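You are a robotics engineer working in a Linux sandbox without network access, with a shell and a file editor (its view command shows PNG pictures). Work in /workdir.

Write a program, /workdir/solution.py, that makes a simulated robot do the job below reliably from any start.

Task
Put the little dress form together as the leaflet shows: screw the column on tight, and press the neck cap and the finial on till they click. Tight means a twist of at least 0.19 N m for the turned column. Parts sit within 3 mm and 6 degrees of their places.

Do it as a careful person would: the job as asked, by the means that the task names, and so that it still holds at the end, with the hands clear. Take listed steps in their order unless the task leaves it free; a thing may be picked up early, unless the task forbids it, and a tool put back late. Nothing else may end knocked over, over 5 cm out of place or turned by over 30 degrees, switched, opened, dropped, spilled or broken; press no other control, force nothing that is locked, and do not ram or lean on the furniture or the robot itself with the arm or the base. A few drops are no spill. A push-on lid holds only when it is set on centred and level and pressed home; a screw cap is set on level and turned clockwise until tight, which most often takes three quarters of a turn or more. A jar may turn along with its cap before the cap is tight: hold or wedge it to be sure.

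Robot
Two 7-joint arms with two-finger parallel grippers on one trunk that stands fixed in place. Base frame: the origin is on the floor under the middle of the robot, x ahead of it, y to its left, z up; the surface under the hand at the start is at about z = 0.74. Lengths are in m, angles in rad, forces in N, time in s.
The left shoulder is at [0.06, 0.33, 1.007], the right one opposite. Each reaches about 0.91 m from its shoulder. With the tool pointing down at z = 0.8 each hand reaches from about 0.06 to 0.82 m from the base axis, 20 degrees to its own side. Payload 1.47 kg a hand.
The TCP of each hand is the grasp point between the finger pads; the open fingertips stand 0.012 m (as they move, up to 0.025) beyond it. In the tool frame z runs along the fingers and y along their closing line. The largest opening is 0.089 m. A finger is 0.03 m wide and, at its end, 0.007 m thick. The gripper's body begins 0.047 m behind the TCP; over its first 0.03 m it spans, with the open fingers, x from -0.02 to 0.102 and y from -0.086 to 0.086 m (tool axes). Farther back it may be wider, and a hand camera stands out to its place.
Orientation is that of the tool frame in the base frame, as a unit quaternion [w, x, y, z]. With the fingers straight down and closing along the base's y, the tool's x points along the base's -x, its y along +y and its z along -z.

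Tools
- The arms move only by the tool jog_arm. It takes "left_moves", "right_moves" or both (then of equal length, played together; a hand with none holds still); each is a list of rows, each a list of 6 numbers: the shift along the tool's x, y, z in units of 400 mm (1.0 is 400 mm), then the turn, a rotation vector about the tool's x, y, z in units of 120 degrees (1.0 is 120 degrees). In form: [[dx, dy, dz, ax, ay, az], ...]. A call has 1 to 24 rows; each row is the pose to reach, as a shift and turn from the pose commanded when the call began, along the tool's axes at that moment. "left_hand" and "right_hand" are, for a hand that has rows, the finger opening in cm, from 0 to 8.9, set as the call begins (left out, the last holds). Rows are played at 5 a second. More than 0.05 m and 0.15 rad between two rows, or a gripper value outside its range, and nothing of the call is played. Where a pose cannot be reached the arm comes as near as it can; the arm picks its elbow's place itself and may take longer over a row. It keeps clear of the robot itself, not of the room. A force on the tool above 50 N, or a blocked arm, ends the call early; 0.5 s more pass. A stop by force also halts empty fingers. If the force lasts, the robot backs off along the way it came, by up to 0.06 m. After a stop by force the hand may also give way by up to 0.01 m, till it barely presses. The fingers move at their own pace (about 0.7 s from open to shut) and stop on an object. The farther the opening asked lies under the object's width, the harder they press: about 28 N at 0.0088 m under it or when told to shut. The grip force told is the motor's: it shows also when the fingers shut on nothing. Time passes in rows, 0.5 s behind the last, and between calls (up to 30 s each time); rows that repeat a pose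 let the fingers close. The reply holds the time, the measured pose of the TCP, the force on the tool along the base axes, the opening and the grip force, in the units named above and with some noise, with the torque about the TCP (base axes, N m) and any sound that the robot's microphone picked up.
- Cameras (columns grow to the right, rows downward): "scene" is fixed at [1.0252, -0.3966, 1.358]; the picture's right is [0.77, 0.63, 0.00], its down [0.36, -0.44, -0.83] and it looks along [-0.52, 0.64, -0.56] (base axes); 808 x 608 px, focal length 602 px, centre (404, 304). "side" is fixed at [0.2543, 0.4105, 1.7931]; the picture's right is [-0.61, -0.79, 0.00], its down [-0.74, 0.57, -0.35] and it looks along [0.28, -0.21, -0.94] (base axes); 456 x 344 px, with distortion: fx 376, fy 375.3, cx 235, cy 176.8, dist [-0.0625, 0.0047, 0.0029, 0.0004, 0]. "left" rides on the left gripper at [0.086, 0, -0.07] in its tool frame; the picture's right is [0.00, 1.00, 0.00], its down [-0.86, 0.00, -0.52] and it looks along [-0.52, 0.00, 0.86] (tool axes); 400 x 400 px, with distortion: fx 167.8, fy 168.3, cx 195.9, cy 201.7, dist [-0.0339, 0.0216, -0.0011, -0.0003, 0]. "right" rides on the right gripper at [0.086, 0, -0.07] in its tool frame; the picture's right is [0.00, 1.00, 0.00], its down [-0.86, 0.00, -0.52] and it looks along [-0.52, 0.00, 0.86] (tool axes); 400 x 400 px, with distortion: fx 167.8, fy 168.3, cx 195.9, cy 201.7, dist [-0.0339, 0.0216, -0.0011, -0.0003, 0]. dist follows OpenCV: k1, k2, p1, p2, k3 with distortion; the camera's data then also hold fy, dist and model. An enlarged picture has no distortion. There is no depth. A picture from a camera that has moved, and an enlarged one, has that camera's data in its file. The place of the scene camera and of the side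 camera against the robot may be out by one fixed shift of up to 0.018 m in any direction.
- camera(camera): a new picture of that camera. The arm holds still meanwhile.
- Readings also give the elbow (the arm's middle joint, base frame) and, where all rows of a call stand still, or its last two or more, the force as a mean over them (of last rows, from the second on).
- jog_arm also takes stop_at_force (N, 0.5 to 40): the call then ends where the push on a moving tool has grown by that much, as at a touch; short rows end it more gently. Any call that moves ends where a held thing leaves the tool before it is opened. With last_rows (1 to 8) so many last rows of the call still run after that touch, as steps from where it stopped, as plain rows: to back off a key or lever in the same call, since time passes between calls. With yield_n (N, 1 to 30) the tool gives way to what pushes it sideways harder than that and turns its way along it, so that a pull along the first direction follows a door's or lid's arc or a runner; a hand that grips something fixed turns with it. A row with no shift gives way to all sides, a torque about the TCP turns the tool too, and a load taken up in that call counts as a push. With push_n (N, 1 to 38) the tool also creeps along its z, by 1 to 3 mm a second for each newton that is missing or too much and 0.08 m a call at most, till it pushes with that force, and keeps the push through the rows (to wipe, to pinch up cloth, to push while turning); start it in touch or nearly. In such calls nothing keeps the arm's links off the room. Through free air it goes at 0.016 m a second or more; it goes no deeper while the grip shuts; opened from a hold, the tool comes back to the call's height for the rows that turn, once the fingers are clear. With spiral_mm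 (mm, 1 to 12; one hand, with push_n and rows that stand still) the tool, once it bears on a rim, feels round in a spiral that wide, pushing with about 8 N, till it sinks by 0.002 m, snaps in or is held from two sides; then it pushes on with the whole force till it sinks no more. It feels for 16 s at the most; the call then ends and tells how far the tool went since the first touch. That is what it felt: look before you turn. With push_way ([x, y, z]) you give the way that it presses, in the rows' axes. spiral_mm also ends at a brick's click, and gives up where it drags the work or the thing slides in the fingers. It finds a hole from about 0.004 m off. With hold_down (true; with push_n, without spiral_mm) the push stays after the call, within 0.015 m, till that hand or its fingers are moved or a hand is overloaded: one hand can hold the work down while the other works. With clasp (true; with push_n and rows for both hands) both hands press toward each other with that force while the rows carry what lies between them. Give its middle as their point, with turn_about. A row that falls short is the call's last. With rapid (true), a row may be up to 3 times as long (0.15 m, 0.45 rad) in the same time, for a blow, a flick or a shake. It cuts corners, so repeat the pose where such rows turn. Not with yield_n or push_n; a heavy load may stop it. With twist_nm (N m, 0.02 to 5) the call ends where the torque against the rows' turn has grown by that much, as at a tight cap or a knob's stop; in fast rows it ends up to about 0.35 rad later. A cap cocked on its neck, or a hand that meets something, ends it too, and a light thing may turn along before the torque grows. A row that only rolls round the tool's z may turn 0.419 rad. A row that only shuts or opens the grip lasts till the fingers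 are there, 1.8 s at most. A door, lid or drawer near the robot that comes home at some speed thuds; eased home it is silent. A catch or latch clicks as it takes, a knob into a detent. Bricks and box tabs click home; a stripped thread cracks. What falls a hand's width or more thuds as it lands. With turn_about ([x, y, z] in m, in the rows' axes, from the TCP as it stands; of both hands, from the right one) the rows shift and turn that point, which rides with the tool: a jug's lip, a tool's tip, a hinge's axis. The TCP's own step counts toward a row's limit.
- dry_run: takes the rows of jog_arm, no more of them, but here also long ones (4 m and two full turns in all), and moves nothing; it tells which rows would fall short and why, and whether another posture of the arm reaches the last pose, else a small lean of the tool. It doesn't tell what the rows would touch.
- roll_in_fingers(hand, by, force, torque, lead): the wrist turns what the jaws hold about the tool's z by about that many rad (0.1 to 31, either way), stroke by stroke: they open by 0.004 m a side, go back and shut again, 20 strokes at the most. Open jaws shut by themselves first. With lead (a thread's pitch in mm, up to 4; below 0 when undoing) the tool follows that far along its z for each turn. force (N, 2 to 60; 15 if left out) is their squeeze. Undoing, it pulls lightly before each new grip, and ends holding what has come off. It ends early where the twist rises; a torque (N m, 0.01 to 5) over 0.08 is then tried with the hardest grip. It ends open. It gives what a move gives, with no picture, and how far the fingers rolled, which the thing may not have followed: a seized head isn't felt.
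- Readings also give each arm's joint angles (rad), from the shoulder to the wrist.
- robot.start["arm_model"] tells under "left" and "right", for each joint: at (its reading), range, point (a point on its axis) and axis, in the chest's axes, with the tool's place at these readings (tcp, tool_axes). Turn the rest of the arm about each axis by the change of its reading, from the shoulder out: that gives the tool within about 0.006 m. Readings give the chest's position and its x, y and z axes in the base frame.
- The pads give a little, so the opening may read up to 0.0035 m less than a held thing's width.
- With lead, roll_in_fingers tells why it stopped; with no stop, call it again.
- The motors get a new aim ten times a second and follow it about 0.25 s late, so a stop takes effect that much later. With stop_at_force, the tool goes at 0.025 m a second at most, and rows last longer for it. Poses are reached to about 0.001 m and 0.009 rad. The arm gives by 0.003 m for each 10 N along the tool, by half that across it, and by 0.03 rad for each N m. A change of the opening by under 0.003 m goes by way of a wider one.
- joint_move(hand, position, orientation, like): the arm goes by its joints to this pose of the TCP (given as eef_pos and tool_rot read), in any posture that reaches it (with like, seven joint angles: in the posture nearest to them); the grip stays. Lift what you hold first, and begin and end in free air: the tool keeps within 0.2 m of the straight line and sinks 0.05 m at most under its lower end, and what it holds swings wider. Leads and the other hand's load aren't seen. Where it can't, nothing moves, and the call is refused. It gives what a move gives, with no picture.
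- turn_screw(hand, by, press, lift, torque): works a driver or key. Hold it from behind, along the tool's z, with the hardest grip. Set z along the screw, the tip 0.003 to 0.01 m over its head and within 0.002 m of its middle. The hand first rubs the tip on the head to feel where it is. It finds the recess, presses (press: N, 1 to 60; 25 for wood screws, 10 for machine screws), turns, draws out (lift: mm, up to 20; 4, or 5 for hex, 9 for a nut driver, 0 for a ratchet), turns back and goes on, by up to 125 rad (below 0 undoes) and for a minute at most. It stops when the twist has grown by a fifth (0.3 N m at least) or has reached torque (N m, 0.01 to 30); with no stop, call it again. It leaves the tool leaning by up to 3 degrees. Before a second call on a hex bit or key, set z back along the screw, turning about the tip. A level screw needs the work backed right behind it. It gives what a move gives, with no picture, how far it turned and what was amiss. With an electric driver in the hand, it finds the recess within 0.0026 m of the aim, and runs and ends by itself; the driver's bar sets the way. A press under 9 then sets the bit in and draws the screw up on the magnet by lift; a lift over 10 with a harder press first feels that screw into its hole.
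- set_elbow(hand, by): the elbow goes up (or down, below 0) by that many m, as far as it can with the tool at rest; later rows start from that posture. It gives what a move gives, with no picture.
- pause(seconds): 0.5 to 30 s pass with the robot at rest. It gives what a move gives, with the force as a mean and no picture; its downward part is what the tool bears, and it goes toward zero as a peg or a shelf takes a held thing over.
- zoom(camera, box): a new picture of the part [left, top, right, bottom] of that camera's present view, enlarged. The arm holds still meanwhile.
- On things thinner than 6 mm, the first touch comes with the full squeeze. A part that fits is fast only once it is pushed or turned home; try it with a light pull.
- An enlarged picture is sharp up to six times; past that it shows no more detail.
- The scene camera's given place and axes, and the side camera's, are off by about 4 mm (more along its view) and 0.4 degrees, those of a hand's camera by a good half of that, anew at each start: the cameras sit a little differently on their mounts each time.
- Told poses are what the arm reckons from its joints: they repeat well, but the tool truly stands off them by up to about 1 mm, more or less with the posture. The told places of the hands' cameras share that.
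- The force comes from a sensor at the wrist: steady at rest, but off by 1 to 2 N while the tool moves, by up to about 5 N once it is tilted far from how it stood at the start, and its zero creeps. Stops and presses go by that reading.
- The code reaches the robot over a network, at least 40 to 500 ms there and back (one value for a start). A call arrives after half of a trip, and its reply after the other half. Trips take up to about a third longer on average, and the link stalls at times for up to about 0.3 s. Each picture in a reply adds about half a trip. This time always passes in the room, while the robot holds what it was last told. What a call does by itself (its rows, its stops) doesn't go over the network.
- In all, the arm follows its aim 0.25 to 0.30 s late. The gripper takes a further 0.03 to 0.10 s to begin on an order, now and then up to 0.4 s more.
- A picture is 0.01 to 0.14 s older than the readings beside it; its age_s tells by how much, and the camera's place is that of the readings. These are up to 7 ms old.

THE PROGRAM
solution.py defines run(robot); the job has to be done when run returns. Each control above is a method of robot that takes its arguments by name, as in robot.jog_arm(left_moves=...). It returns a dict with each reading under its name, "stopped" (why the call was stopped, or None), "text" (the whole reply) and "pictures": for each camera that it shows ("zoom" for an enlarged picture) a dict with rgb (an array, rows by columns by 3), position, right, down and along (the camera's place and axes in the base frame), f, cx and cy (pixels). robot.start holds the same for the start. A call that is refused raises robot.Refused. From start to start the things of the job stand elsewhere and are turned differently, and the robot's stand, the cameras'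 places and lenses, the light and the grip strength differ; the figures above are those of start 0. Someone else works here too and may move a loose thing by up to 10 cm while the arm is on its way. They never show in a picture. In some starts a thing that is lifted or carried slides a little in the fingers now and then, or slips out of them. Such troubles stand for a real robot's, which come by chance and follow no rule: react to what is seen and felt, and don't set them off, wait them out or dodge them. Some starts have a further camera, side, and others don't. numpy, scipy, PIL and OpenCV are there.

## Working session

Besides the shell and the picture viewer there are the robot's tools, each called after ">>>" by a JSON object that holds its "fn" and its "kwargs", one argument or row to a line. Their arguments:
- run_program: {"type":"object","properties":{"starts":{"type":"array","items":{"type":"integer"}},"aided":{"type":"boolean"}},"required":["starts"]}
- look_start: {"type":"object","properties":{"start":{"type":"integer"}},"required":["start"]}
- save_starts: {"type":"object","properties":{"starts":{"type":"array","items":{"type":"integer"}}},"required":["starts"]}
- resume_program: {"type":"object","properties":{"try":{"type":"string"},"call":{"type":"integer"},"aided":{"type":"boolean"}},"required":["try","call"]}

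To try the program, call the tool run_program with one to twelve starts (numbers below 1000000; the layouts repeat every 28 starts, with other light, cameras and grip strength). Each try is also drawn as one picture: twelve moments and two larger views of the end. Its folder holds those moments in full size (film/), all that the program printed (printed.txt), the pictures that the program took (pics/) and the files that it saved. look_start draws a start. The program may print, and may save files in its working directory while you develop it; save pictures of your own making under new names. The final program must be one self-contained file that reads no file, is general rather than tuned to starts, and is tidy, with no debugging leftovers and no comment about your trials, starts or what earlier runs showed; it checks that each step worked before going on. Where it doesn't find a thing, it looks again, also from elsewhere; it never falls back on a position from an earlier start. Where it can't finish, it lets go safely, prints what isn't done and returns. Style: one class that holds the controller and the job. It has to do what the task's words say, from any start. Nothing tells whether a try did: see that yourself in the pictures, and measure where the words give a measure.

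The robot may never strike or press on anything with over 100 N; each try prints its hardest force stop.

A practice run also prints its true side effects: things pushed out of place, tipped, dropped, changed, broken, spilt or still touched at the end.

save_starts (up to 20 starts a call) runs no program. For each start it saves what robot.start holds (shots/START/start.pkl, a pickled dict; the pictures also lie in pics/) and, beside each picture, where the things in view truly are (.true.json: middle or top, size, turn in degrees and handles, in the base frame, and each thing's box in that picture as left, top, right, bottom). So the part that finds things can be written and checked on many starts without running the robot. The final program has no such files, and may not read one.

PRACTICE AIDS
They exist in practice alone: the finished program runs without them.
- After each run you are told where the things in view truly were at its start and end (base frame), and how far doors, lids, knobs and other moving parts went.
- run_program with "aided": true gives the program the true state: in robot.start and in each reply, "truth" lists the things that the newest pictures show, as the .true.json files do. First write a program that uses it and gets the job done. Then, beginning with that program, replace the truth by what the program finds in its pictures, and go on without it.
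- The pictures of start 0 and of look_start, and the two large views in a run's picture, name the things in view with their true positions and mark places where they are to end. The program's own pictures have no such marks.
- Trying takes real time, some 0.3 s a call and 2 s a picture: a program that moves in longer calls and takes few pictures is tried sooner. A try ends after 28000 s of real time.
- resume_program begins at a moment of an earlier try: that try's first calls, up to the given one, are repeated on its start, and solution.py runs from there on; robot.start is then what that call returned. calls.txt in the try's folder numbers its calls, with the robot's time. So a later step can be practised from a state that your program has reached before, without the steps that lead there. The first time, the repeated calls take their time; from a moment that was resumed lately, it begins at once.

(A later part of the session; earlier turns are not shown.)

```bash
cd /workdir && cat src/c_moving.py src/d_planning.py
```

```text
# ---------------------------------------------------------------- the job

class Setback(Exception):
    """A step did not go as it should."""


class DressFormJob:

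    def __init__(self, robot):
        start = robot.start
        self.robot, self.readings, self.heard = robot, dict(start), ''
        self.shoulders = {hand: np.add(start['chest position'], start['arm_model'][hand]['point'][0]) for hand in SIDES}
        self.cameras = {}
        for hand in SIDES:
            picture = start['pictures'][hand]
            pose = frame(picture['position'], np.c_[picture['right'], picture['down'], picture['along']])
            self.cameras[hand] = Record(lens=picture, mount=inverse(self.tool(hand)) @ pose, mat=mat_tint(picture['rgb']))
        self.table = extent_of([make_view(camera.lens, camera.mat) for camera in self.cameras.values()])
        self.parts, self.boards, self.leaflet = make_parts(), make_boards(), make_leaflet()
        self.cross = make_cross(*self.parts[:2])
        self.hand = 'left'    # the hand at work
        self.held = None      # the part in that hand
        self.hold = None      # that part's pose in the tool frame
        self.other_arm = []   # the other arm as things to keep clear of, while both are at the stand
        self.site = None      # where the studded foot is to stand
        self.placed = 0       # how many parts are together
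        self.lost_at = None   # where a part was last before it went missing
        self.refusals = []    # grasps that came to nothing

    # ------------------------------------------------------------ readings and moves

    def call(self, name, **arguments):
        try:
            reply = getattr(self.robot, name)(**arguments)
        except self.robot.Refused as refusal:
            raise Setback(f'{name} was refused: {refusal}') from None
        self.readings.update(reply)
        self.heard += ''.join(line for line in reply['text'].splitlines() if 'heard' in line)
        return reply

    def read(self, name, hand=None):
        return np.array(self.readings[f'{hand or self.hand}_{name}'])

    def tool(self, hand=None):
        axes = Rotation.from_quat(np.roll(self.read('tool_rot', hand), -1)).as_matrix()
        return frame(self.read('eef_pos', hand), axes)

    def opening(self):
        return round(float(self.read('grip_width')), 4)

    def other_hand(self):
        return next(hand for hand in SIDES if hand != self.hand)

    def stance(self, tool=None):
        """Place, lean and yaw of a pose, or of the hand as it is; the yaw is counted as the wrist has to roll."""
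        wound = 0 if tool is not None else self.read('joint angles')[6] * SIDES[self.hand]
        tool = self.tool() if tool is None else tool
        middle = heading(tool[:3, 3] - self.shoulders[self.hand]) + wound
        return np.r_[tool[:3, 3], swing(-Z, tool[:3, 2])[:2], middle + wrap(yaw_of(tool) - middle)]

    def send(self, steps, width=None, **options):
        """One call that takes the hand by these shifts and turns; tells why it stopped, if it did."""
        options[self.hand + '_moves'] = (np.array(steps) / np.repeat((0.4, 120 * DEG), 3)).tolist()
        if width is not None:
            options[self.hand + '_hand'] = float(np.clip(width * 100, 0, 8.9))
        stopped = self.call('jog_arm', **options)['stopped']
        if self.held:
            self.held.pose = self.tool() @ self.hold
            if self.opening() < 0.4 * self.held.width:
                lost, self.held = self.held, None
                self.lose(lost)
                raise Setback(f'the {lost.name} slipped out of the fingers')
        return stopped

    def jog(self, poses, width=None, **options):
        return self.send([np.r_[step[:3, 3], turn_of(step)] for step in inverse(self.tool()) @ np.array(poses)], width, **options)

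    def roll(self, by, step=0.4, **options):
        """Roll the tool about its own z; seen from behind, above zero is clockwise."""
        return self.send([(0, 0, 0, 0, 0, angle) for angle in np.linspace(0, by, int(abs(by) / step) + 2)[1:]], **options)

    def play(self, poses, width=None):
        """Go through poses in free air, in one call, and come to rest."""
        stopped = self.jog(poses + poses[-1:] * 2, width)
        miss = inverse(self.tool()) @ poses[-1]
        if stopped or length(miss[:3, 3]) > 10 * MM or length(turn_of(miss)) > 0.06:
            raise Setback(f'the {self.hand} hand did not get there: {stopped or "out of reach"}')

    def mind_elbow(self):
        """Raise the elbow if it has sunk or swung toward a wall; tells how much room it has there."""
        shoulder, elbow = self.shoulders[self.hand], self.read('elbow')
        highest = elbow_of(wrist_of(self.tool(), shoulder), shoulder)
        if elbow[2] < highest[2] - 0.06 or self.from_sides(elbow) < min(0.18, self.from_sides(highest) - 0.035):
            self.call('set_elbow', hand=self.hand, by=0.15)
        return self.from_sides(self.read('elbow')) - 0.08

    def sweep(self, poses, width=None):
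        """Go a long way, in stretches so short that the elbow cannot stray into a wall."""
        while poses:
            leeway_left = self.mind_elbow()
            wrists = wrist_of(np.array([self.tool(), *poses]), self.shoulders[self.hand])
            count = np.clip(np.searchsorted(length(np.diff(wrists, axis=0)).cumsum(), 1.5 * leeway_left), 2, 20)
            self.play(poses[:count], width)
            poses, width = poses[count:], None

    def line(self, goal, step):
        start, end = self.stance(), self.stance(goal)
        end[5] = start[5] + wrap(end[5] - start[5])
        return between(start, end, step)

    def move(self, goal, step=0.025):
        """A short, straight move."""
        poses = self.line(goal, step)
        for first in range(0, len(poses), 20):
            self.play(poses[first:first + 20])

    def move_exactly(self, goal):
        for _ in range(3):
            self.move(goal)
            miss = inverse(self.tool()) @ goal
            if length(miss[:3, 3]) < 0.4 * MM and length(turn_of(miss)) < 0.005:
                break

    def feel(self, goal, force, step=2.5 * MM):
        """Creep straight toward a pose; tells whether something stopped the hand on the way."""
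        poses = self.line(goal, step)
        return any(self.jog(poses[first:first + 24], stop_at_force=force) for first in range(0, len(poses), 24))

    def set_fingers(self, width):
        self.send([np.zeros(6)], width)

    def travel(self, goal, width=None):
        """Go to a pose by a way that is clear."""
        for leg in self.route(goal, max(width or 0, self.opening())):
            self.sweep(leg, width)
            width = None
        if width:
            self.set_fingers(width)

    def rest_of(self, hand):
        return aimed((0.35, 0.3 * SIDES[hand], 1.09), 0)

    def use(self, hand):
        """Set this hand to work, with the other one out of the way."""
        if hand != self.hand:
            self.travel(self.rest_of(self.hand))
            self.hand = hand

    # ------------------------------------------------------------ room, routes and grasps

    def from_sides(self, points):
        """How far points keep from the table's ends, where a wall may stand."""
        return np.minimum(points[..., 1] - self.table[0, 1], self.table[1, 1] - points[..., 1])

    def headroom(self, hand, tools, corners):
        """For each pose, the room that the arm and the tool's corners have from the walls and over the table.

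        The mat and the boards are known more exactly than other things, so room over them counts threefold.
        """
        tools, shoulder = np.array(tools), self.shoulders[hand]
        points, wrist = corners @ tools[:, :3, :3].transpose(0, 2, 1) + tools[:, None, :3, 3], wrist_of(tools, shoulder)
        return np.min([3 * (points[..., 2] - self.floor(points, 4 * MM)).min(1), self.from_sides(points).min(1),
                       self.from_sides(wrist) - 0.07, self.from_sides(elbow_of(wrist, shoulder)) - 0.08], axis=0)

    def room(self, hand, tools, width, points, hold=None):
        """The least room that an arm, and the held part at this hold, has in any of these poses; things count by their points."""
        model, shoulder, tall = make_hand(round(width, 3)), self.shoulders[hand], points[points[:, 2] > TABLE + 0.1]
        load = [] if hold is None else [apply(hold, self.held.points)]
        least = self.headroom(hand, tools, np.vstack([model.points, *load])).min()
        if least > 0:
            wrists = wrist_of(np.array(tools), shoulder)
            least = min(least, distance_to(model, tools, points),
                        *(off_line(tall, *ends).min(initial=1) - 0.07 for ends in zip(wrists, elbow_of(wrists, shoulder))))
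        return min(least, distance_to(self.held, np.array(tools) @ hold, points)) if load and least > 0 else least

    def drawn_in(self, stance):
        """A stance, drawn toward the shoulder as far as it takes to be in reach."""
        shoulder, stance = self.shoulders[self.hand], stance.copy()
        for _ in range(40):
            if length(wrist_of(aimed(stance[:3], stance[5], stance[3:5]), shoulder) - shoulder) < REACH + 4 * MM:
                break
            stance[:2] -= 5 * MM * unit(stance[:2] - shoulder[:2])
        return stance

    def route(self, goal, width):
        """Legs that lead up, across and down to a pose, as low as leaves room."""
        start, end = self.stance(), self.stance(goal)
        points, hold = cloud_of(self.known()), self.hold if self.held else None
        at_ends = min(self.room(self.hand, [tool], width, points, hold) for tool in (self.tool(), goal))
        aside, lowest, best = np.r_[unit(np.cross(end[:3] - start[:3], Z)), 0, 0, 0], max(start[2], end[2]), None
        rises = np.arange(0, max(1.14 - lowest, 0.05), 0.02)
        for rise, detour in sorted(product(rises, (0, 0.08, -0.08, 0.16, -0.16)), key=lambda way: way[0] + abs(way[1])):
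            tops = [np.r_[stance[:2], lowest + rise, stance[3:]] for stance in (start, end)]
            tops[1:1] = [(tops[0] + tops[1]) / 2 + aside * detour] if detour else []
            corners = [start, *map(self.drawn_in, tops), end]
            legs = [between(a, b, 0.02) for a, b in zip(corners, corners[1:])]
            spare = self.room(self.hand, legs[0][-1:] + sum(legs[1:-1], []), width, points, hold) - 20 * MM
            if best is None or spare > best[0]:
                spare = min(spare, self.room(self.hand, legs[0] + legs[-1], width, points, hold) - min(at_ends - MM, 5 * MM))
                best = max(best or (-1,), (spare, corners), key=lambda way: way[0])
            if best[0] >= 0:
                break
        if best[0] < -14 * MM:
            raise Setback(f'the {self.hand} hand has no clear way')
        return [between(a, b, 0.04) for a, b in zip(best[1], best[1][1:]) if length(b - a) > MM]

    def viewpoint(self, point, like, distance):
        """A tool pose, as like the given one as may be, from which the camera looks down on a point."""
        stance, mount, shoulder = self.stance(like), self.cameras[self.hand].mount, self.shoulders[self.hand]
        out, options = unit((point - shoulder) * (1, 1, 0)), []
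        for spin, share, back, side, far in product((0, 0.7, -0.7, 1.5, -1.5), (1, 0.5, 0), (0, 0.3, 0.6, -0.3),
                                                    (0, 0.3, -0.3), (1, 1.3, 1.7, 2.3)):
            axes = aimed(point, stance[5] + spin, stance[3:5] * share)[:3, :3]
            ray = unit(back * out + side * np.cross(Z, out) - Z)
            tool = frame(point - ray * distance * far - axes @ mount[:3, 3], axes)
            x, y, z = ray @ axes
            if -0.12 < -x / z < 0.65 and abs(y / z) < 0.5 and np.isfinite(strain(tool, shoulder)):
                options.append((0.5 * abs(spin) + 0.3 * (1 - share) + 1.5 * np.hypot(back, side) + far, tool))
        points, hold = cloud_of(self.known()), self.hold if self.held else None
        marks, best = point + 6 * MM * np.array([X, -X, Y, -Y]) + Z * 2 * MM, (np.inf, None)
        for cost, tool in sorted(options, key=lambda option: option[0]):
            if cost >= best[0]:
                break
            load = [posed(self.held, tool @ hold)] if self.held else []
            cost += hidden((tool @ mount)[:3, 3], marks, self.known() + load).sum()
            if cost < best[0] and self.room(self.hand, [tool], self.opening(), points, hold) > 18 * MM:
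                best = cost, tool
        if best[1] is None:
            raise Setback(f'the {self.hand} hand has nowhere to look from')
        return best[1]

    def placing_strain(self, hand, holds, aim, leave=0):
        """What it costs an arm to bring a part in these holds to each of an aim's poses, were nothing in the way."""
        tools = aim.poses @ inverse(holds)[..., None, :, :]
        costs = aim.costs + np.maximum(*(strain(frame(Z * up) @ tools, self.shoulders[hand], leave) for up in (0, aim.rise)))
        return np.where(-tools[..., 2, 2] < np.cos(aim.tilt * (1 + leave)), np.inf, costs)

    def placing(self, hand, item, hold, aim, leave=0):
        """The cheapest of an aim's poses for a part in this hold: cost and pose."""
        tools, costs, best = aim.poses @ inverse(hold), self.placing_strain(hand, hold, aim, leave), (np.inf, None)
        for k in np.argsort(costs):
            if costs[k] + 0.1 >= best[0]:
                break
            ways = [([shifted(tools[k], Z * up) for up in (0, aim.rise / 2, aim.rise)], item.width + 4 * MM),
                    ([backed(tools[k], by) for by in (0, STANDOFF / 2, STANDOFF)], item.width + SLACK)]
            room = AMPLE
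            for way, width in ways:
                if costs[k] + crowding(room, leave) < best[0]:
                    room = min(room, self.room(hand, way, width, aim.around), 3 * distance_to(make_hand(width), way, aim.stand))
            best = min(best, (costs[k] + crowding(room, leave), aim.poses[k]), key=lambda option: option[0])
        return best

    def grasp(self, item, aim, cants=(0,), ignore=(), hands=tuple(SIDES)):
        """The best grasp by which a part can be taken to an aim, or with no aim be held where it is; None if there is none.

        Grasps are tried in the order of the least that they may cost, which rises as their neighbours turn out crowded.
        """
        tools, holds, costs, attitudes = grasps_on(item, cants)
        _, firsts, kinds = np.unique(holds.reshape(-1, 16).round(4) + 0.0, axis=0, return_index=True, return_inverse=True)
        around, own, lift = cloud_of(self.known(item, *ignore)), cloud_of([item]), Z * (LIFT if aim else 0)
        corners = np.vstack([make_hand(item.width + extra).points for extra in (0, SLACK)])
        corners = corners[ConvexHull(corners).vertices]
        best, kinds = Record(cost=np.inf), kinds.ravel()
        for hand in sorted(hands, key=lambda hand: length(self.shoulders[hand] - item.pose[:3, 3])) if len(tools) else ():
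            cost = costs + np.maximum(*(strain(frame(up) @ tools, self.shoulders[hand]) for up in (0 * lift, 2 * lift)))
            cost += 0.25 * (hand != self.hand)
            for _, tool in filter(lambda refusal: refusal[0] == hand, self.refusals):
                cost += 1.5 * (length(tools[:, :3, 3] - tool[:3, 3]) < 0.03) * (abs(tools - tool).max((1, 2)) < 0.45)
            onward = self.placing_strain(hand, holds[firsts], aim).min(1) if aim else np.zeros(len(firsts))
            ceiling, sure = np.zeros(len(tools)), np.full(len(firsts), not aim)
            usable = np.isfinite(cost + onward[kinds])
            ceiling[usable] = self.headroom(hand, tools[usable], corners) if usable.any() else []
            for _ in range(1200):
                least = cost + onward[kinds] + crowding(ceiling)
                k = least.argmin()
                if least[k] + 0.12 >= best.cost:
                    break
                way = [backed(tools[k], by) for by in (0, STANDOFF / 2, STANDOFF)]
                room = self.room(hand, [tools[k], shifted(tools[k], lift)], item.width, around)
                room = min(room, self.room(hand, way, item.width + SLACK, around)) if room > 3 * MM else room
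                alike = np.flatnonzero(attitudes == attitudes[k])
                ceiling[alike] = np.minimum(ceiling[alike], room + 2 * length(tools[alike, :3, 3] - tools[k, :3, 3]))
                room = min(room, 4 * distance_to(make_hand(item.width + SLACK), way, own)) if room > 3 * MM else room
                if not sure[kinds[k]] and cost[k] + onward[kinds[k]] + crowding(room) < best.cost:
                    onward[kinds[k]], sure[kinds[k]] = self.placing(hand, item, holds[k], aim)[0], True
                total, cost[k] = cost[k] + onward[kinds[k]] + crowding(room), np.inf
                if total < best.cost:
                    best = Record(cost=total, hand=hand, tool=tools[k], hold=holds[k])
        return best if np.isfinite(best.cost) else None

    # ------------------------------------------------------------ where parts are to go

    def aim(self, item, poses, rise, costs=0.0, tilt=np.pi / 2, seat=False):
        """Poses at which a part may be put from so far above, with what stands round them."""
        stand = self.parts[:self.placed] if seat else []
        return Record(poses=np.array(poses), costs=np.zeros(len(poses)) + costs, rise=rise, tilt=tilt, seat=seat,
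                      stand=cloud_of(stand), around=cloud_of(self.known(item, *stand)))

    def seat_of(self, item, yaw):
        if item.guide is None:
            return frame(self.site[:3, 3], turn(Z * yaw))
        guide = self.parts[item.guide]
        return frame(apply(guide.pose, Z * guide.high[2]) + Z * (item.seat - guide.seat - guide.high[2]), turn(Z * yaw))

    def sits(self, item):
        """Whether the next part is on the stand, at its place or waiting there to be fastened."""
        if item.guide is None or item is not self.parts[self.placed]:
            return False
        yaw = heading(item.pose[:3, 0])
        off = (item.pose - self.seat_of(item, yaw))[:3, 3]
        askew = 0 if item.ways is None else abs(wrap(yaw - heading(self.parts[0].pose[:3, 0]) - item.ways)).min()
        return length(off[:2]) < 3 * MM and -4 * MM < off[2] < (6 if item.joint else 2.6) * MM and \
            max(askew, lean_of(item.pose)) < 4 * DEG

    def aim_at_seat(self, item):
        along = heading((self.parts[0].pose if self.placed else self.site)[:3, 0])
        yaws = np.arange(24) * 15 * DEG if item.ways is None else along + item.ways
        return self.aim(item, [self.seat_of(item, yaw) for yaw in yaws], item.mouth - item.seat + HOVER + 10 * MM,
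                        tilt=4 * DEG if item.joint == 'thread' else np.pi / 2, seat=True)

    def space(self, things):
        """For each cell of the table, how far it is from these things and from the table's edge."""
        free = np.uint8(((CELLS[..., :2] > self.table[0]) & (CELLS[..., :2] < self.table[1])).all(-1))
        for item in things:
            cv2.fillConvexPoly(free, cv2.convexHull(np.int32(np.c_[cell_of(apply(item.pose, item.points))[::-1]])), 0)
        return cv2.distanceTransform(free, cv2.DIST_L2, 5) * CELL

    def trouble(self, item, places, sites):
        """How awkward it is to bring a part from places to a stand at sites, and how much nearer it is than is good."""
        height = TABLE + item.mouth + item.high[2] + 0.29 - self.shoulders['left'][2]
        limit, fetches, brings = 0.076 + np.sqrt(REACH ** 2 - height ** 2), [], []
        for shoulder in self.shoulders.values():
            to_part, to_site = (places - shoulder)[..., :2], (sites - shoulder)[..., :2]
            behind = ramp(length(to_part) - length(to_site), -0.1, 0)
            in_line = ramp(abs(np.sin(heading(to_part) - heading(to_site))) * length(to_site), 0.15, 0.11)
            fetches.append(1.5 * ramp(length(to_part), 0.64, 0.8) + 9 * ramp(length(to_part), 0.82, 0.88) +
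                           4 * behind * in_line * (item.joint == 'snap'))
            brings.append(np.maximum(length(to_site) - limit + 0.03, 0) ** 2 / 0.05 ** 2)
        direct = np.minimum(*(fetch + bring for fetch, bring in zip(fetches, brings)))
        keep = 0.135 if item.stuff == 'linen' else 0.1 if item.joint == 'snap' else 0.06
        return np.minimum(direct, np.minimum(*fetches) + np.minimum(*brings) + 2.5), keep - length((places - sites)[..., :2])

    def choose_site(self):
        """Where the stand is best built, and which parts are in the way there."""
        foot, spots = self.parts[0], CELLS[::2, ::2].reshape(-1, 3)
        spots = spots[(spots[:, 0] > self.table[0, 0]) & (spots[:, 0] < 0.75) & (abs(spots[:, 1]) < 0.3)]
        sites = np.array([(*spot, yaw) for spot, yaw in product(spots, np.arange(12) * 15 * DEG)] +
                         [(*foot.pose[:2, 3], TABLE, heading(foot.pose[:3, 0]))])
        ways = sites[:, 3:] + np.arange(4) * np.pi / 2
        arms = np.stack([np.cos(ways), np.sin(ways), 0 * ways], -1)[:, :, None] * np.linspace(0.01, 0.07, 6)[:, None]
        under = cell_of(sites[:, None, :3] + arms.reshape(len(sites), -1, 3))
        clear = self.space([item for item in (*self.boards, self.leaflet) if item.pose is not None])[under].min(1) - 9 * MM
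        cost, blocked = 50 * (clear < 7 * MM) + ramp(clear, 25 * MM, 7 * MM), []
        cost[-1] += 50 * (lean_of(foot.pose) > 1.5 * DEG) - 1.5
        cost += self.trouble(foot, middle_of(foot), sites[:, :3])[0]
        cost += 4 * sum(ramp(length((sites[:, :3] - shoulder)[:, :2]), 0.74, 0.82) for shoulder in self.shoulders.values())
        loose = [item for item in self.parts[1:] if item.pose is not None]
        for item in loose:
            trouble, too_near = self.trouble(item, middle_of(item), sites[:, :3])
            too_near = np.maximum(too_near, 22 * MM - self.space([item])[under].min(1))
            cost += trouble + ramp(too_near, -25 * MM, 0) + (too_near > 0) * (2.5 if item.joint == 'snap' else 1.5)
            blocked.append(too_near > 0)
        best = cost.argmin()
        self.site = frame(sites[best, :3], turn(Z * sites[best, 3]))
        return [item for item, near in zip(loose, blocked) if near[best]]

    def aim_aside(self, item, attitudes=None):
        """Free places on the mat, upright or in these attitudes, from which a part can well be taken to the stand."""
        stand = [posed(foot, spun(self.site, foot.ways[0])) for foot in self.parts[:2]]
        others = self.known(item)
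        own = item.radius if attitudes else length(item.points[:, :2]).max()
        clear = self.space([*others, *(foot for foot in stand if foot.name != item.name)]) - own
        trouble, too_near = self.trouble(item, CELLS, self.site[:3, 3])
        tall = self.space([other for other in others if apply(other.pose, other.points)[:, 2].max() > TABLE + 0.08])
        cost = trouble + 9 * ramp(clear, 20 * MM, 8 * MM) + 2 * ramp(clear, 60 * MM, 15 * MM) + 2 * length(CELLS - middle_of(item))
        cost += 2 * ramp(too_near, -40 * MM, 0) + 9 * (too_near > 0) + 1.5 * ramp(tall, 0.12, 0.05)
        cost += 0.6 * sum(ramp(length((CELLS - shoulder)[..., :2]), 0.62, 0.8) for shoulder in self.shoulders.values())
        cost[clear < 8 * MM] = np.inf
        poses, costs = [], []
        for _ in range(4):
            cell = np.unravel_index(cost.argmin(), cost.shape)
            for yaw, axes in product(np.arange(12) * 30 * DEG, attitudes or [np.eye(3)]):
                poses.append(self.settled(item, turn(Z * yaw) @ axes, CELLS[cell]))
                costs.append(cost[cell])
            cost[length(CELLS - CELLS[cell]) < 0.08] = np.inf
        return self.aim(item, poses, LIFT, costs)
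```

```bash
cd /workdir && cat src/e_seeing.py
```

```text
    # ------------------------------------------------------------ what is where

    def known(self, *but):
        """The things whose places are known, other than the given ones and what a hand holds."""
        skip = [item.name for item in (*but, self.held) if item]
        things = (*self.parts, *self.boards, self.leaflet, *self.other_arm)
        return [item for item in things if item.pose is not None and item.name not in skip]

    def lose(self, item):
        self.lost_at, item.pose = middle_of(item), None

    def floor(self, points, margin=0.0):
        """The height of the mat or a board under each point."""
        height = np.full(points.shape[:-1], TABLE)
        for board in self.boards:
            if board.pose is not None:
                out = abs((points - board.pose[:3, 3]) @ board.pose[:3, :2]) - board.high[:2]
                height[np.maximum(out[..., 0], out[..., 1]) < margin] = TABLE + BOARD
        return height

    def on_table(self, point, margin=0.0):
        return bool(((point[:2] > self.table[0] + margin) & (point[:2] < self.table[1] - margin)).all())

    def settled(self, item, axes, spot):
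        """The pose of a thing that rests in this attitude with its middle over a spot."""
        pose = frame(spot - axes @ item.centre, axes)
        points = apply(pose, item.points)
        under = self.floor(points) if item.ways is None and 0.2 < lean_of(pose) < 0.6 else self.floor(spot[None])
        return shifted(pose, Z * (under - points[:, 2]).max())

    def along_ray(self, item, axes, view, pixel):
        """The resting pose in this attitude whose middle shows at a pixel."""
        height = TABLE + item.centre[2]
        for _ in range(3):
            pose = self.settled(item, axes, on_level(view, pixel, height))
            height = apply(pose, item.centre)[2]
        return shifted(pose, on_level(view, pixel, height) - apply(pose, item.centre))

    def guesses(self, item, view, pixel, radius):
        """The few resting poses that best cover a part's material near a pixel."""
        poses, step = [], 10 if item.radius > 0.05 else 20
        for rest in item.rests:
            level = abs(np.sin(rest)) < 0.01
            span = 1 if level and item.ways is None else 180 if level and item.stuff == 'wood' else 360
            poses += [self.along_ray(item, turn(Z * yaw) @ turn(X * rest), view, pixel) for yaw in np.arange(0, span, step) * DEG]
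        found, kept = match(item, poses, view, self.known(item, *self.boards), radius), []
        for guess in found:
            twin = any(apart(item, guess.pose, other.pose) < (20 if lean_of(guess.pose) * lean_of(other.pose) < 1e-6 else 50) * DEG
                       for other in kept)
            if guess.overlap > max(0.4, 0.8 * found[0].overlap) and not twin:
                pixel = project(view, apply(guess.pose, item.centre))
                kept.append(Record(pose=self.along_ray(item, guess.pose[:3, :3], view, pixel), overlap=guess.overlap))
        return sorted(kept, key=lambda guess: lean_of(guess.pose) > DEG)[:5]

    def judge(self, item, guess, views):
        """Fit a guess as resting squarely and, if that is clearly better, as leaning on something."""
        others, reach = self.known(item), max(2 * MM, item.radius / 12)
        best = square = fit(item, guess.pose, views, leeway((5, 5, 0.7), (0.2, 0.2, 10)), others, reach)
        if square.score < (0.55 if item.stuff == 'steel' else 0.8):
            loose = fit(item, square.pose, views, leeway((5, 5, 3), (8, 8, 10)), others, reach)
            best = loose if loose.score > square.score + 0.1 else square
        best.guess = Record(pose=square.pose, overlap=guess.overlap)
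        best.worth = best.merit * np.sqrt(guess.overlap * min(1, 0.3 + best.seen)) * (1 if lean_of(best.pose) < 0.1 else 0.88)
        return best

    def sightings(self, group, view):
        """For each patch of a view, what it could be among a group of parts of one material."""
        for pixel, count in blobs(view, group[0].stuff, self.known(*self.boards), self.table):
            spot = on_level(view, pixel, TABLE + 0.015)
            area, found = count * (length(spot - view.eye) / view.f) ** 2, []
            for item in group:
                sides = np.sort(item.high - item.low)
                if 0.2 * sides[0] * sides[1] < area < 5 * sides[1] * sides[2] + 0.004 * (item.stuff == 'wood'):
                    radius = max(0.6 * item.radius, min(1.5 * np.sqrt(area) - item.radius, 0.06))
                    found += [(item, self.judge(item, guess, [view])) for guess in self.guesses(item, view, pixel, radius)]
            if found:
                yield found

    def cross_check(self, item, result, views):
        """The worth of a sighting over all the views that should show it; each may be a little off."""
        fits = [fit(item, result.pose, [view], leeway((3, 3, 1), 1), self.known(item), 5 * MM) for view in views]
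        shares = [f.seen * share_in(view, posed(item, f.pose)) ** 2 for f, view in zip(fits, views)]
        merits = [f.merit / result.merit for f in fits]
        return result.worth * np.average([*merits, 0.8], weights=[*shares, 0.2])

    def detect(self, views, wanted):
        """Look for the wanted parts all over these views."""
        for item in wanted:
            item.pose = None
        for names in KINDS:
            group, found = [item for item in wanted if item.name.endswith(names)], []
            for view in views if group else ():
                for patch in self.sightings(group, view):
                    top = max(result.worth for _, result in patch)
                    found += [(self.cross_check(item, result, views) * (result.worth / top) ** 2, item, result.pose)
                              for item, result in patch if result.worth > max(0.25, 0.6 * top)]
            for worth, item, pose in sorted(found, key=lambda f: -f[0]):
                taken = any(outside(other, apply(inverse(other.pose) @ pose, item.centre[None]))[0] < 4 * MM
                            for other in self.parts if other.pose is not None and other is not self.held)
                if item.pose is None and not taken and worth > 0.25:
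                    item.pose = pose

    def find_fixtures(self, views, wide_views):
        """Find the table's edges, the boards, the leaflet and the pole in its holder."""
        self.table = extent_of(views + wide_views)
        mat, pole = mat_map(views), self.parts[4]
        patch = find_patch(mat, np.array([-0.21, -0.096]), np.array([0.21, -0.06]), np.arange(-150, -30, 2) * DEG, True)
        self.leaflet.pose = patch.pose if patch.score > 0.4 else None
        for board, quarters in zip(self.boards, ((0, 1, 2, 3), (0, 2))):
            patch = find_patch(mat, board.low[:2], board.high[:2], np.arange(0, 360 / len(quarters), 3) * DEG)
            board.pose, found = None, []
            for view, quarter in product(views if patch.score > 0.4 else (), quarters):
                result = fit(board, spun(patch.pose, quarter * np.pi / 2), [view],
                             leeway((6, 6, 0.5), (0.05, 0.05, 3)), self.known(), 7 * MM)
                result.worth = result.score * result.seen * share_in(view, posed(board, result.pose))
                if len(quarters) == 4:
                    result.pole = fit(pole, result.pose @ frame((*np.multiply(HOLDER, MM), BOARD)), [view],
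                                      leeway((1.5, 1.5, 0.5), 0.5), [posed(board, result.pose)], 2 * MM)
                    result.worth *= result.pole.score
                found.append(result)
            if found:
                best = max(found, key=lambda f: f.worth)
                board.pose = best.pose
                if len(quarters) == 4:
                    pole.pose = best.pole.pose

    # ------------------------------------------------------------ looking

    def enlarge(self, box):
        picture = self.call('zoom', camera=self.hand, box=[int(side) for side in box])['pictures']['zoom']
        right, down, along, position = (self.tool() @ self.cameras[self.hand].mount)[:3].T
        return dict(picture, position=position, right=right, down=down, along=along)

    def view_of(self, picture):
        view = make_view(picture, self.cameras[self.hand].mat)
        view.hand = [posed(make_fingers(self.held.width if self.held else self.opening()), self.tool())]
        view.hand += [posed(self.held, self.held.pose)] if self.held else []
        return view

    def look(self, points, margin):
        """An enlarged view of these points and a margin round them."""
        camera = self.cameras[self.hand]
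        lens, local = camera.lens, apply(inverse(self.tool() @ camera.mount), points)
        depth = np.maximum(local[:, 2:], 0.04)
        rays = np.clip(local[:, :2] / depth, -1.1, 1.1)
        spread = (rays ** 2).sum(1, keepdims=True)
        pixels = rays * (1 + lens['dist'][0] * spread + lens['dist'][1] * spread ** 2) * lens['f'] + (lens['cx'], lens['cy'])
        low, high = (pixels - margin * lens['f'] / depth).min(0), (pixels + margin * lens['f'] / depth).max(0)
        size = len(lens['rgb'])
        half = int(np.clip((high - low).max() / 2, size / 12 + 1, size / 3))
        middle = np.clip((low + high) / 2, half, size - half).round()
        return self.view_of(self.enlarge([*middle - half, *middle + half]))

    def calibrate(self):
        """Find how the camera truly sits, from where it shows the fingers; gives a wide view as well."""
        camera = self.cameras[self.hand]
        self.travel(aimed((0.55, 0.22 * SIDES[self.hand], 1.06), 0) @ frame(axes=turn(Y * 0.7)), 0.089)
        wide = self.enlarge([0, 0, *camera.lens['rgb'].shape[1::-1]])
        camera.mat = mat_tint(wide['rgb'])
        tool, fingers = self.tool(), make_fingers(self.opening())
        view, seen = self.look(apply(tool, [(0.008, 0, 0.012)]), 0.065), tool
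        for reach in (9, 2.5, 1):
            seen = fit(fingers, seen, [view], leeway(3, 0.01), reach=reach * MM).pose
        camera.mount = shifted(camera.mount, fingers.centre - apply(inverse(tool) @ seen, fingers.centre))
        return self.view_of(wide)

    def overview(self, places):
        """Views of the table from these places: x, y, z, yaw and tilt, as they are for the left hand."""
        views, side, lens = [], SIDES[self.hand], self.cameras[self.hand].lens
        tile, middle = int(0.75 * lens['f']), int(lens['cx'])
        for x, y, z, yaw, tilt in places:
            tool = aimed((x, y * side, z), yaw * side) @ frame(axes=turn(Y * tilt))
            if self.room(self.hand, [tool], self.opening(), cloud_of(self.known())) > 20 * MM:
                self.travel(tool)
                corners = product((middle - tile + 2, middle), (0, tile - 2))
                views.append(self.view_of(stitch([self.enlarge((u, v, u + tile, v + tile)) for u, v in corners])))
        return views

    def hands(self):
        return sorted(SIDES, key=lambda hand: hand != self.hand)

    def survey(self):
        views, wide_views = [], []
        for hand in self.hands():
            self.use(hand)
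            wide_views.append(self.calibrate())
            views += self.overview(SURVEYS[0])
        self.find_fixtures(views, wide_views)
        self.detect(views, [item for item in self.parts if item.stuff != 'steel'])

    def search(self, item):
        """Find a part again: round where it was last, then all over the table from several places."""
        if item.pose is not None:
            self.lose(item)
        if self.lost_at is not None:
            spot, self.lost_at = np.r_[self.lost_at[:2], TABLE + 0.02], None
            with suppress(Setback):
                self.travel(self.viewpoint(spot, aimed(spot, heading(spot - self.shoulders[self.hand])), 0.26))
                self.detect([self.look(spot[None], 0.17)], [item])
        for places in SURVEYS:
            if item.pose is None:
                views, loose = [], [other for other in self.parts[self.placed:] if other.stuff != 'steel' or other is item]
                for hand in self.hands():
                    self.use(hand)
                    views += self.overview(places)
                before = [other.pose for other in loose]
                self.detect(views, loose)
                for other, pose in zip(loose, before):
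                    other.pose = pose if other.pose is None else other.pose
        if item.pose is None:
            raise Setback(f'the {item.name} is nowhere to be seen')

    def touch_up(self, view, but):
        """Correct the places of the loose things that a close view shows."""
        for item in self.known(but, self.leaflet, *self.parts[:self.placed]):
            if share_in(view, item) > 0.3:
                result = fit(item, item.pose, [view], leeway((3, 3, 0.3), (0.1, 0.1, 1)), self.known(item), 5 * MM)
                if result.score > 0.55 and result.seen > 0.5:
                    item.pose = result.pose

    def recognise(self, item, view):
        """How a part may lie, best first, if a close view shows it where it is thought to be."""
        pose, item.pose = item.pose, None
        pixel, radius = project(view, apply(pose, item.centre)), max(12 * MM, 0.3 * item.radius)
        if item.stuff == 'steel':
            found = [self.judge(item, Record(pose=shifted(pose, MM * np.r_[offset, 0]), overlap=1), [view])
                     for offset in product((-4, 0, 4), repeat=2)]
            rivals = []
        else:
            on_stand = self.placed and length((pose - self.site)[:2, 3]) < 0.02
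            guesses = [Record(pose=pose, overlap=1)] if on_stand else match(item, [pose], view, self.known(*self.boards), radius)
            guesses += self.guesses(item, view, pixel, radius)
            found = [self.judge(item, guess, [view]) for guess in guesses]
            names = next(names for names in KINDS if item.name.endswith(names))
            rivals = [(self.judge(other, guess, [view]), other) for other in self.parts[self.placed:]
                      if other is not item and other.name.endswith(names) for guess in self.guesses(other, view, pixel, radius)]
        found.sort(key=lambda result: -result.worth)
        result, rival = max(rivals, key=lambda rival: rival[0].worth, default=(Record(worth=0), None))
        if result.worth > max(0.4, 1.2 * found[0].worth):
            item.pose, rival.pose = rival.pose, result.pose
            raise Setback(f'what was taken for the {item.name} is the {rival.name}')
        item.pose = found[0].pose if found[0].worth > 0.35 else pose
        return [result.guess for result in found[:4] if result.worth > max(0.35, 0.7 * found[0].worth)]

    def confirm(self, item, guesses, views):
        """Settle how a part lies from two views; tells whether it is as the first guess had it."""
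        found = [self.judge(item, guess, views) for guess in guesses]
        best = max(found, key=lambda result: result.worth * (1.06 if result is found[0] else 1))
        if fit(item, best.pose, views[-1:], leeway(0.5, 0.5), self.known(item), 1.5 * MM).score < 0.3:
            raise Setback(f'the {item.name} is no longer where it was')
        same = best is found[0] and apart(item, best.pose, item.pose) < 8 * DEG
        item.pose = best.pose
        return same

    def measure_hold(self, view):
        """Find how the held part sits in the fingers; it may have slid down or swung about their closing line."""
        item, tool, others = self.held, self.tool(), self.known()
        pose, closing = tool @ self.hold, tool[:3, 1]
        line = np.vstack(item.grips)
        pad = line[length(apply(self.hold, line) - Z * (finger_reach(item.width) - 8 * MM)).argmin()]
        down = unit(closing * closing[2] - Z)
        shifts = leeway((0.5, 0.3, 3), 1, np.c_[np.cross(closing, down), closing, down])[:3, :3]

        def attempt(start, swung, reach):
            firmness = leeway(1, (0.2, swung, 2 if item.stuff == 'linen' else 0.2),
                              np.c_[np.cross(closing, start[:3, 2]), closing, start[:3, 2]])
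            firmness[:3, :3] = shifts
            return fit(item, start, [view], firmness, others, reach, pivot=pad)

        best = attempt(pose, 0.3, 2.5 * MM)
        loose = [attempt(best.pose, 6, 2.5 * MM)]
        if best.score < 0.7:
            loose += [attempt(shifted(turned(pose, closing * angle, apply(pose, pad)), down * slide), 6, 3 * MM)
                      for angle, slide in product(np.array([0, -8, 8, -20, 20, -40, 40]) * DEG, (0, 4 * MM, 9 * MM))]
        other = max(loose, key=lambda result: result.score * min(1, 2 * result.seen))
        best = other if other.score > best.score + 0.06 else best
        if best.score < 0.3:
            raise Setback(f'the {item.name} does not show in the fingers as it should')
        self.hold, item.pose = inverse(tool) @ best.pose, best.pose

    def find_foot(self, views, reach=5 * MM):
        """Fit the studded foot and move the whole stand with it; tells whether it was there."""
        foot, stand = self.parts[0], self.parts[:self.placed]
        result = fit(foot, foot.pose, views, leeway((3, 3, 0.4), (0.05, 0.05, 3)), self.known(), reach)
        if result.score > 0.45:
            self.move_stand(result.pose)
        return result.score > 0.45

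    def move_stand(self, pose):
        change = pose @ inverse(self.parts[0].pose)
        for item in self.parts[:self.placed]:
            item.pose = change @ item.pose
        self.site = pose

    def find_guide(self, guide, views):
        result = fit(guide, guide.pose, views, leeway((1.5, 1.5, 0.6), (0.1, 0.1, 2)), self.known(), 3 * MM, pivot=Z * guide.high[2])
        if result.score > 0.35:
            guide.pose = result.pose
        return result.score > 0.35

    def find_feet_again(self, view, radius):
        """Move the stand to where a wide view shows its feet."""
        foot = self.parts[0]
        poses = [spun(foot.pose, angle) for angle in np.arange(-40, 41, 5) * DEG]
        found = match(self.cross if self.placed > 1 else foot, poses, view, self.known(*self.boards, *self.parts[:self.placed]), radius)
        if found[0].overlap > 0.3:
            self.move_stand(found[0].pose)
```

```bash
cd /workdir && cat src/f_job.py
```

```text
    # ------------------------------------------------------------ picking up

    def plan(self, item, to_seat):
        """A grasp and an aim for a part: its seat if that can be done, or else a better place or attitude on the mat."""
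        lean = lean_of(item.pose)
        lean = min(lean, np.pi - lean) if item.either_end else lean
        aims = [self.aim_at_seat(item)] if to_seat and not (item.stuff == 'linen' and lean > 20 * DEG) else []
        aims += [self.aim_aside(item)]
        if lean > 120 * DEG and item.ways is None:
            aims += [self.aim_aside(item, [turn(Y * way * np.pi / 2) for way in (-1, 1)])]
        for cants, aim in product(((0,), np.array([-28, -14, 14, 28]) * DEG), aims):
            grasp = self.grasp(item, aim, cants)
            if grasp:
                return grasp, aim
        return None, None

    def plan_or_clear(self, item, to_seat):
        """A plan for a part; where a neighbour leaves no room for any, that one is set aside first."""
        grasp, aim = self.plan(item, to_seat)
        if grasp:
            return grasp, aim
        loose = [other for other in self.parts[self.placed:] if other is not item and other.pose is not None]
        for other in sorted(loose, key=lambda other: length(middle_of(other) - middle_of(item)))[:3] if to_seat else ():
            if other.stuff != 'steel' and self.grasp(item, self.aim_aside(item), ignore=[other]):
                self.carry(other, to_seat=False)
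                raise Setback(f'the {other.name} was in the way of the {item.name}')
        self.search(item)
        raise Setback(f'there is no way to take the {item.name}')

    def approach(self, item, to_seat):
        """Bring the open hand before a part, having seen it from two sides; gives the grasp and the aim."""
        if item.pose is None:
            self.search(item)
        grasp, aim = self.plan_or_clear(item, to_seat)
        self.use(grasp.hand)
        corners = apply(item.pose, item.points)
        top = np.r_[middle_of(item)[:2], corners[:, 2].max()]
        self.travel(self.viewpoint(top, grasp.tool, 0.13), item.width + SLACK)
        view = self.look(corners, 35 * MM)
        guesses = self.recognise(item, view)
        if not guesses:
            self.lose(item)
            raise Setback(f'the {item.name} is not where it was seen')
        self.touch_up(view, but=item)
        grasp, aim = self.plan_or_clear(item, to_seat)
        if grasp.hand != self.hand:
            return None, None
        self.travel(backed(grasp.tool, STANDOFF))
        before = item.pose
        if not self.confirm(item, guesses, [view, self.look(apply(item.pose, item.points), 8 * MM)]):
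            return None, None
        grasp.tool = item.pose @ inverse(before) @ grasp.tool
        return grasp, aim

    def close_on(self, item, tool):
        """Go round a part from the stand-off and shut the fingers on it."""
        self.refusals.append((self.hand, tool))
        self.move_exactly(backed(tool, STANDOFF - 5 * MM))
        for force, step in ((5, 5 * MM), (7, 2.5 * MM)):
            if length((self.tool() - tool)[:3, 3]) > 3 * MM:
                self.feel(tool, force, step)
        if length((self.tool() - tool)[:3, 3]) > 3 * MM:
            raise Setback(f'the fingers met something on their way round the {item.name}')
        self.move_exactly(tool)
        self.set_fingers(0)
        if not -4.5 * MM < self.opening() - item.width < 3 * MM:
            self.set_fingers(item.width + SLACK)
            raise Setback(f'the fingers did not close on the {item.name} as they should')
        self.refusals.pop()

    def take(self, item, grasp):
        self.close_on(item, grasp.tool)
        miss = inverse(self.tool()) @ grasp.tool
        self.held, self.hold = item, frame(miss[:3, 3] * (1, 0, 1), turn(turn_of(miss) * Y)) @ grasp.hold
        item.pose = self.tool() @ self.hold

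    def lift(self):
        """Lift the held part, right off the stand if it is there, and see how it sits in the fingers."""
        item = self.held
        on_stand = self.placed and length((item.pose - self.site)[:2, 3]) < 8 * MM
        rise = max(LIFT, TABLE + item.mouth + HOVER - item.pose[2, 3] if on_stand else 0)
        self.move(shifted(self.tool(), Z * rise), step=0.01)
        self.measure_hold(self.look(apply(item.pose, item.points), 10 * MM))

    # ------------------------------------------------------------ putting down

    def goal_for(self, aim):
        goal = self.placing(self.hand, self.held, self.hold, aim, leave=1)[1]
        if goal is None:
            raise Setback(f'the {self.held.name} cannot be put there as it is held')
        return goal

    def above(self, goal):
        return self.held.pose[2, 3] - goal[2, 3]

    def let_go(self, item):
        self.held = None
        self.set_fingers(item.width + SLACK)
        self.move(backed(self.tool(), STANDOFF), step=0.015)

    def set_down(self, aim):
        """Stand the held part on the mat."""
        item, goal = self.held, self.goal_for(aim)
        self.travel(shifted(goal, Z * HOVER) @ inverse(self.hold))
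        with suppress(Setback):
            self.measure_hold(self.look(apply(item.pose, item.points), 10 * MM))
        if np.isfinite(strain(goal @ inverse(self.hold), self.shoulders[self.hand], leave=1)):
            self.move_exactly(shifted(goal, Z * 8 * MM) @ inverse(self.hold))
        self.feel(shifted(self.tool(), -Z * (self.above(goal) + 8 * MM)), 3, step=1.5 * MM)
        item.pose = shifted(goal, (item.pose - goal)[:3, 3] * (1, 1, 0))
        self.let_go(item)

    def find_stand(self, guide, like):
        """Look down on the stand, and for it round about if it has been moved; gives the view."""
        foot = self.parts[0]
        for spin in (0, 0.6, -0.6):
            top = apply(guide.pose, Z * guide.high[2])
            self.travel(self.viewpoint(top, spun(like, spin), 0.13))
            view = self.look(np.vstack([apply(foot.pose, foot.points), top]), 10 * MM)
            there = self.placed > 6 or self.find_foot([view])
            if there and (guide is foot or self.find_guide(guide, [view])):
                return view
            middle = foot.pose[:3, 3] + Z * (top[2] - TABLE) / 2
            self.travel(self.viewpoint(middle + 0.08 * unit((self.shoulders[self.hand] - middle) * (1, 1, 0)), like, 0.25))
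            self.find_feet_again(self.look(middle[None], 0.2), 0.11)
        raise Setback('the stand is not as it was left')

    def line_up(self):
        """Bring the held part just over its seat, as seen from there; gives that seat."""
        item, foot = self.held, self.parts[0]
        guide, rise = self.parts[item.guide], Z * (item.mouth - item.seat + HOVER)
        above = self.find_stand(guide, self.goal_for(self.aim_at_seat(item)) @ inverse(self.hold))
        goal = self.goal_for(self.aim_at_seat(item))
        way = heading(goal[:3, 0]) - heading(foot.pose[:3, 0])
        self.travel(shifted(goal, rise) @ inverse(self.hold))
        for _ in range(3):
            marks = [apply(item.pose, item.points), apply(guide.pose, guide.points[guide.points[:, 2] > guide.high[2] - 0.042])]
            view = self.look(np.vstack(marks), 8 * MM)
            self.measure_hold(view)
            view.hand[-1].pose = item.pose
            if not (self.find_foot([above, view], 2 * MM) if guide is foot else self.find_guide(guide, [above, view])):
                raise Setback('the stand has shifted')
            goal = self.seat_of(item, heading(foot.pose[:3, 0]) + way)
            if length(item.pose[:3, 3] - goal[:3, 3] - rise) < 4 * MM and lean_of(item.pose) < 3 * DEG:
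                break
            self.move(shifted(goal, rise) @ inverse(self.hold), step=0.01)
        return goal

    def lower(self, goal):
        """Lower the held part onto its seat, feeling round for the way in if it meets the rim."""
        item, tool = self.held, goal @ inverse(self.hold)
        depth, aside = item.mouth - item.seat, unit(tool[:3, 1] * (1, 1, 0))
        for x, y in ((0, 0), (1.8, 0), (-1.8, 0), (0, 1.8), (0, -1.8), (3.2, 1.8), (-3.2, -1.8), (-3.2, 1.8), (3.2, -1.8)):
            offset = (x * np.cross(Z, aside) + y * aside) * MM
            self.move_exactly(shifted(tool, offset + Z * (depth + 4 * MM)))
            bottom = shifted(tool, offset - Z * 8 * MM)
            self.feel(bottom, 4)
            if self.above(goal) < depth - 3.2 * MM:
                break
            self.move(shifted(self.tool(), Z * (depth + 4 * MM - self.above(goal))))
        else:
            raise Setback(f'the {item.name} does not go on')
        for force in (7, 11):
            if self.above(goal) > (5.5 * MM if item.joint else 1.5 * MM):
                self.feel(bottom, force, step=1.5 * MM)

    def put_on(self):
        """Take the held part to the stand and lower it there, with a fresh look if it does not go on."""
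        item = self.held
        for chances in (2, 1, 0):
            goal = None
            try:
                goal, self.heard = self.line_up(), ''
                return self.lower(goal)
            except Setback:
                if item.pose is None and goal is not None:
                    item.pose = goal   # it may have dropped into its place
                if not (self.held and chances):
                    raise

    def check_seated(self, item):
        """See that a part that has been let go sits where it should."""
        guide = self.parts[item.guide or 0]
        view = self.look(np.vstack([apply(other.pose, other.points) for other in (item, guide)]), 10 * MM)
        if item is not guide:
            self.find_guide(guide, [view])
            item.pose = self.seat_of(item, heading(item.pose[:3, 0]))
        spread = (3, 3, 0.5) if item is guide else (0.7, 0.7, 3)
        result = fit(item, item.pose, [view], leeway(spread, (0.3, 0.3, 3)), self.known(), 3 * MM)
        raised, item.pose = (result.pose - item.pose)[2, 3], result.pose
        if result.score < 0.35 or not (item is guide or self.sits(item)):
            raise Setback(f'the {item.name} does not sit right')
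        item.pose = shifted(item.pose, -Z * raised)

    # ------------------------------------------------------------ fastening

    def press(self):
        """Press the held part home till it clicks."""
        for force in (18, 28):
            if 'snap' not in self.heard:
                self.feel(shifted(self.tool(), -Z * (3 + 0.45 * force) * MM), force, step=MM)
        self.move(shifted(self.tool(), Z * 0.25 * MM * max(self.read('wrist_force')[2] - 2, 0)))
        if 'snap' not in self.heard:
            raise Setback(f'the {self.held.name} did not click')

    def arm(self, shape=None):
        """The arm at work, as things to keep clear of."""
        forearm = make_forearm(wrist_of(self.tool(), self.shoulders[self.hand]), self.read('elbow'))
        return [skinned(posed(shape or make_hand(self.opening()), self.tool())), skinned(forearm)]

    @contextmanager
    def other_hand_at_work(self, shape=None):
        held, self.held, self.other_arm, self.hand = self.held, None, self.arm(shape), self.other_hand()
        try:
            yield
        finally:
            self.held, self.other_arm, self.hand = held, self.arm(), self.other_hand()

    def free_sector(self, beside):
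        """The widest range through which the hand may roll, reckoned from where it is."""
        tool, points = self.tool(), cloud_of(self.known(*self.parts[:self.placed]) + beside)
        angles = self.stance()[5] - heading(tool[:3, 3] - self.shoulders[self.hand]) + np.arange(-24, 25) * 0.1
        free = [self.room(self.hand, [spun(tool, angle)], self.held.width + SLACK, points) > 12 * MM for angle in angles]
        changes = np.flatnonzero(np.diff(np.r_[0, free, 0])).reshape(-1, 2)
        first, end = max(changes, key=np.ptp, default=(0, 1))
        return angles[first], angles[end - 1]

    def foot_to_hold(self):
        """The foot, and the grasp on it, by which the other hand can best hold the stand."""
        with self.other_hand_at_work(make_whirl()):
            feet = self.parts[:2]
            grasps = [(foot, self.grasp(foot, None, hands=[self.hand])) for foot in feet]
        self.other_arm = []
        return min((pair for pair in grasps if pair[1]), key=lambda pair: pair[1].cost, default=(None, None))

    def turn_tight(self, sweep, push):
        """Turn the held column stroke by stroke, pressing as told once it is snug, till the twist is enough."""
        item, start, run, snug, best = self.held, self.tool(), 0, 0, 0
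        while run < 45:
            zero, end = self.read('wrist_torque')[2], self.stance()[5] - sweep
            while (left := self.stance()[5] - end) > 0.04:
                if not snug:
                    snug = 6 * bool(self.roll(min(left, 3.4), 0.15, push_n=6, twist_nm=0.08))
                    continue
                self.roll(0.06, 0.03, **push)
                twist = abs(self.read('wrist_torque')[2] - zero)
                best, snug = max(best, twist), snug + 1 if twist > 0.08 else snug - 1
                if best > (TIGHT if snug < 30 else 0.21):
                    return self.roll(-0.02)
                if snug > 90:
                    raise Setback('the fingers slip on the column before it is tight')
            run, self.held = run + sweep, None
            self.set_fingers(item.width + 10 * MM)
            self.move(shifted(self.tool(), (start - self.tool())[:3, 3] - Z * min(run * 0.16 * MM, 4 * MM)))
            self.roll(self.stance()[5] - end - sweep)
            self.set_fingers(0)
            self.held = item
        raise Setback('the column does not get tight')

    def screw(self):
        """Screw the held column on while the other hand holds a foot or, failing that, while pressing the stand down."""
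        foot, grasp = self.foot_to_hold()
        beside = [skinned(posed(make_hand(foot.width + SLACK), backed(grasp.tool, by))) for by in (0, STANDOFF)] if grasp else []
        back, on = self.free_sector(beside)
        if on - back < 0.8:
            grasp, (back, on) = None, self.free_sector([])
        if on - back < 0.5:
            raise Setback('there is no room to turn the column')
        self.roll(back, 0.25)
        if grasp:
            with self.other_hand_at_work():
                self.travel(backed(grasp.tool, STANDOFF), foot.width + SLACK)
                self.close_on(foot, grasp.tool)
        self.turn_tight(on - back, {} if grasp else {'push_n': 24})
        if grasp:
            with self.other_hand_at_work(), suppress(Setback):
                self.let_go(foot)
                self.travel(self.rest_of(self.hand))
            self.other_arm = []

    def finish(self):
        """Fasten the part that has been lowered onto the stand, if its joint asks for that, and let it go."""
        item, seat = self.held, self.seat_of(self.held, heading(self.held.pose[:3, 0]))
        try:
            if item.joint == 'snap':
                self.press()
            elif item.joint == 'thread':
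                self.screw()
        finally:
            self.held, item.pose = None, seat
        self.let_go(item)
        if not item.joint:
            self.check_seated(item)

    # ------------------------------------------------------------ the whole

    def carry(self, item, to_seat):
        """Take a part one stage on: to its seat, or to a place on the mat."""
        grasp, aim = self.approach(item, to_seat)
        if not grasp:
            return
        if self.sits(item):
            if item.joint:
                self.heard = ''
                self.take(item, grasp)
                self.finish()
        else:
            self.take(item, grasp)
            self.lift()
            if not aim.seat:
                return self.set_down(aim)
            if item.guide is None:
                self.set_down(aim)
                self.check_seated(item)
            else:
                self.put_on()
                self.finish()
        self.placed += 1

    def start_stand(self):
        """Choose and clear a site, and put the studded foot there."""
        foot = self.parts[0]
        if foot.pose is None:
            self.search(foot)
        in_the_way = self.choose_site()
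        if in_the_way:
            self.carry(in_the_way[0], to_seat=False)
        elif length((self.site - foot.pose)[:2, 3]) > MM or lean_of(foot.pose) > 1.5 * DEG:
            self.carry(foot, to_seat=True)
        else:
            self.placed = 1

    def draw_back(self):
        self.held = None
        self.set_fingers(self.opening() + 10 * MM)
        self.feel(backed(self.tool(), STANDOFF), 12, step=5 * MM)

    def recover(self):
        """After a setback: put down what is held, open the hands and draw them back."""
        if self.held:
            for attitudes in (None, [self.held.pose[:3, :3]]):
                with suppress(Setback):
                    if self.held:
                        self.set_down(self.aim_aside(self.held, attitudes))
        with suppress(Setback):
            if self.held:
                self.feel(shifted(self.tool(), Z * (TABLE - apply(self.held.pose, self.held.points)[:, 2].min())), 3)
        with suppress(Setback):
            self.draw_back()
            if self.other_arm:
                self.use(self.other_hand())
                self.other_arm = []
                self.draw_back()
            self.call('pause', seconds=1)

    def get_ready(self):
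        for hand in SIDES:
            self.hand = hand
            self.sweep(self.line(frame(self.rest_of(hand)[:3, 3], self.tool()[:3, :3]), 0.04))
        for hand in SIDES:
            self.hand = hand
            self.travel(self.rest_of(hand))

    def advance(self):
        if all(item.pose is None for item in self.parts):
            self.get_ready()
            self.survey()
        elif self.placed:
            self.carry(self.parts[self.placed], to_seat=True)
        else:
            self.start_stand()

    def assemble(self):
        tries = Counter()
        while self.placed < len(self.parts) and tries[self.placed] < 12:
            tries[self.placed] += 1
            try:
                self.advance()
            except Setback as setback:
                print(f'Setback: {setback}.')
                self.recover()
        with suppress(Setback):
            self.travel(self.rest_of(self.hand))
        left = [item.name for item in self.parts[self.placed:]]
        print(f'Not done: {", ".join(left)}.' if left else 'The dress form is together.')


def run(robot):
    DressFormJob(robot).assemble()
```

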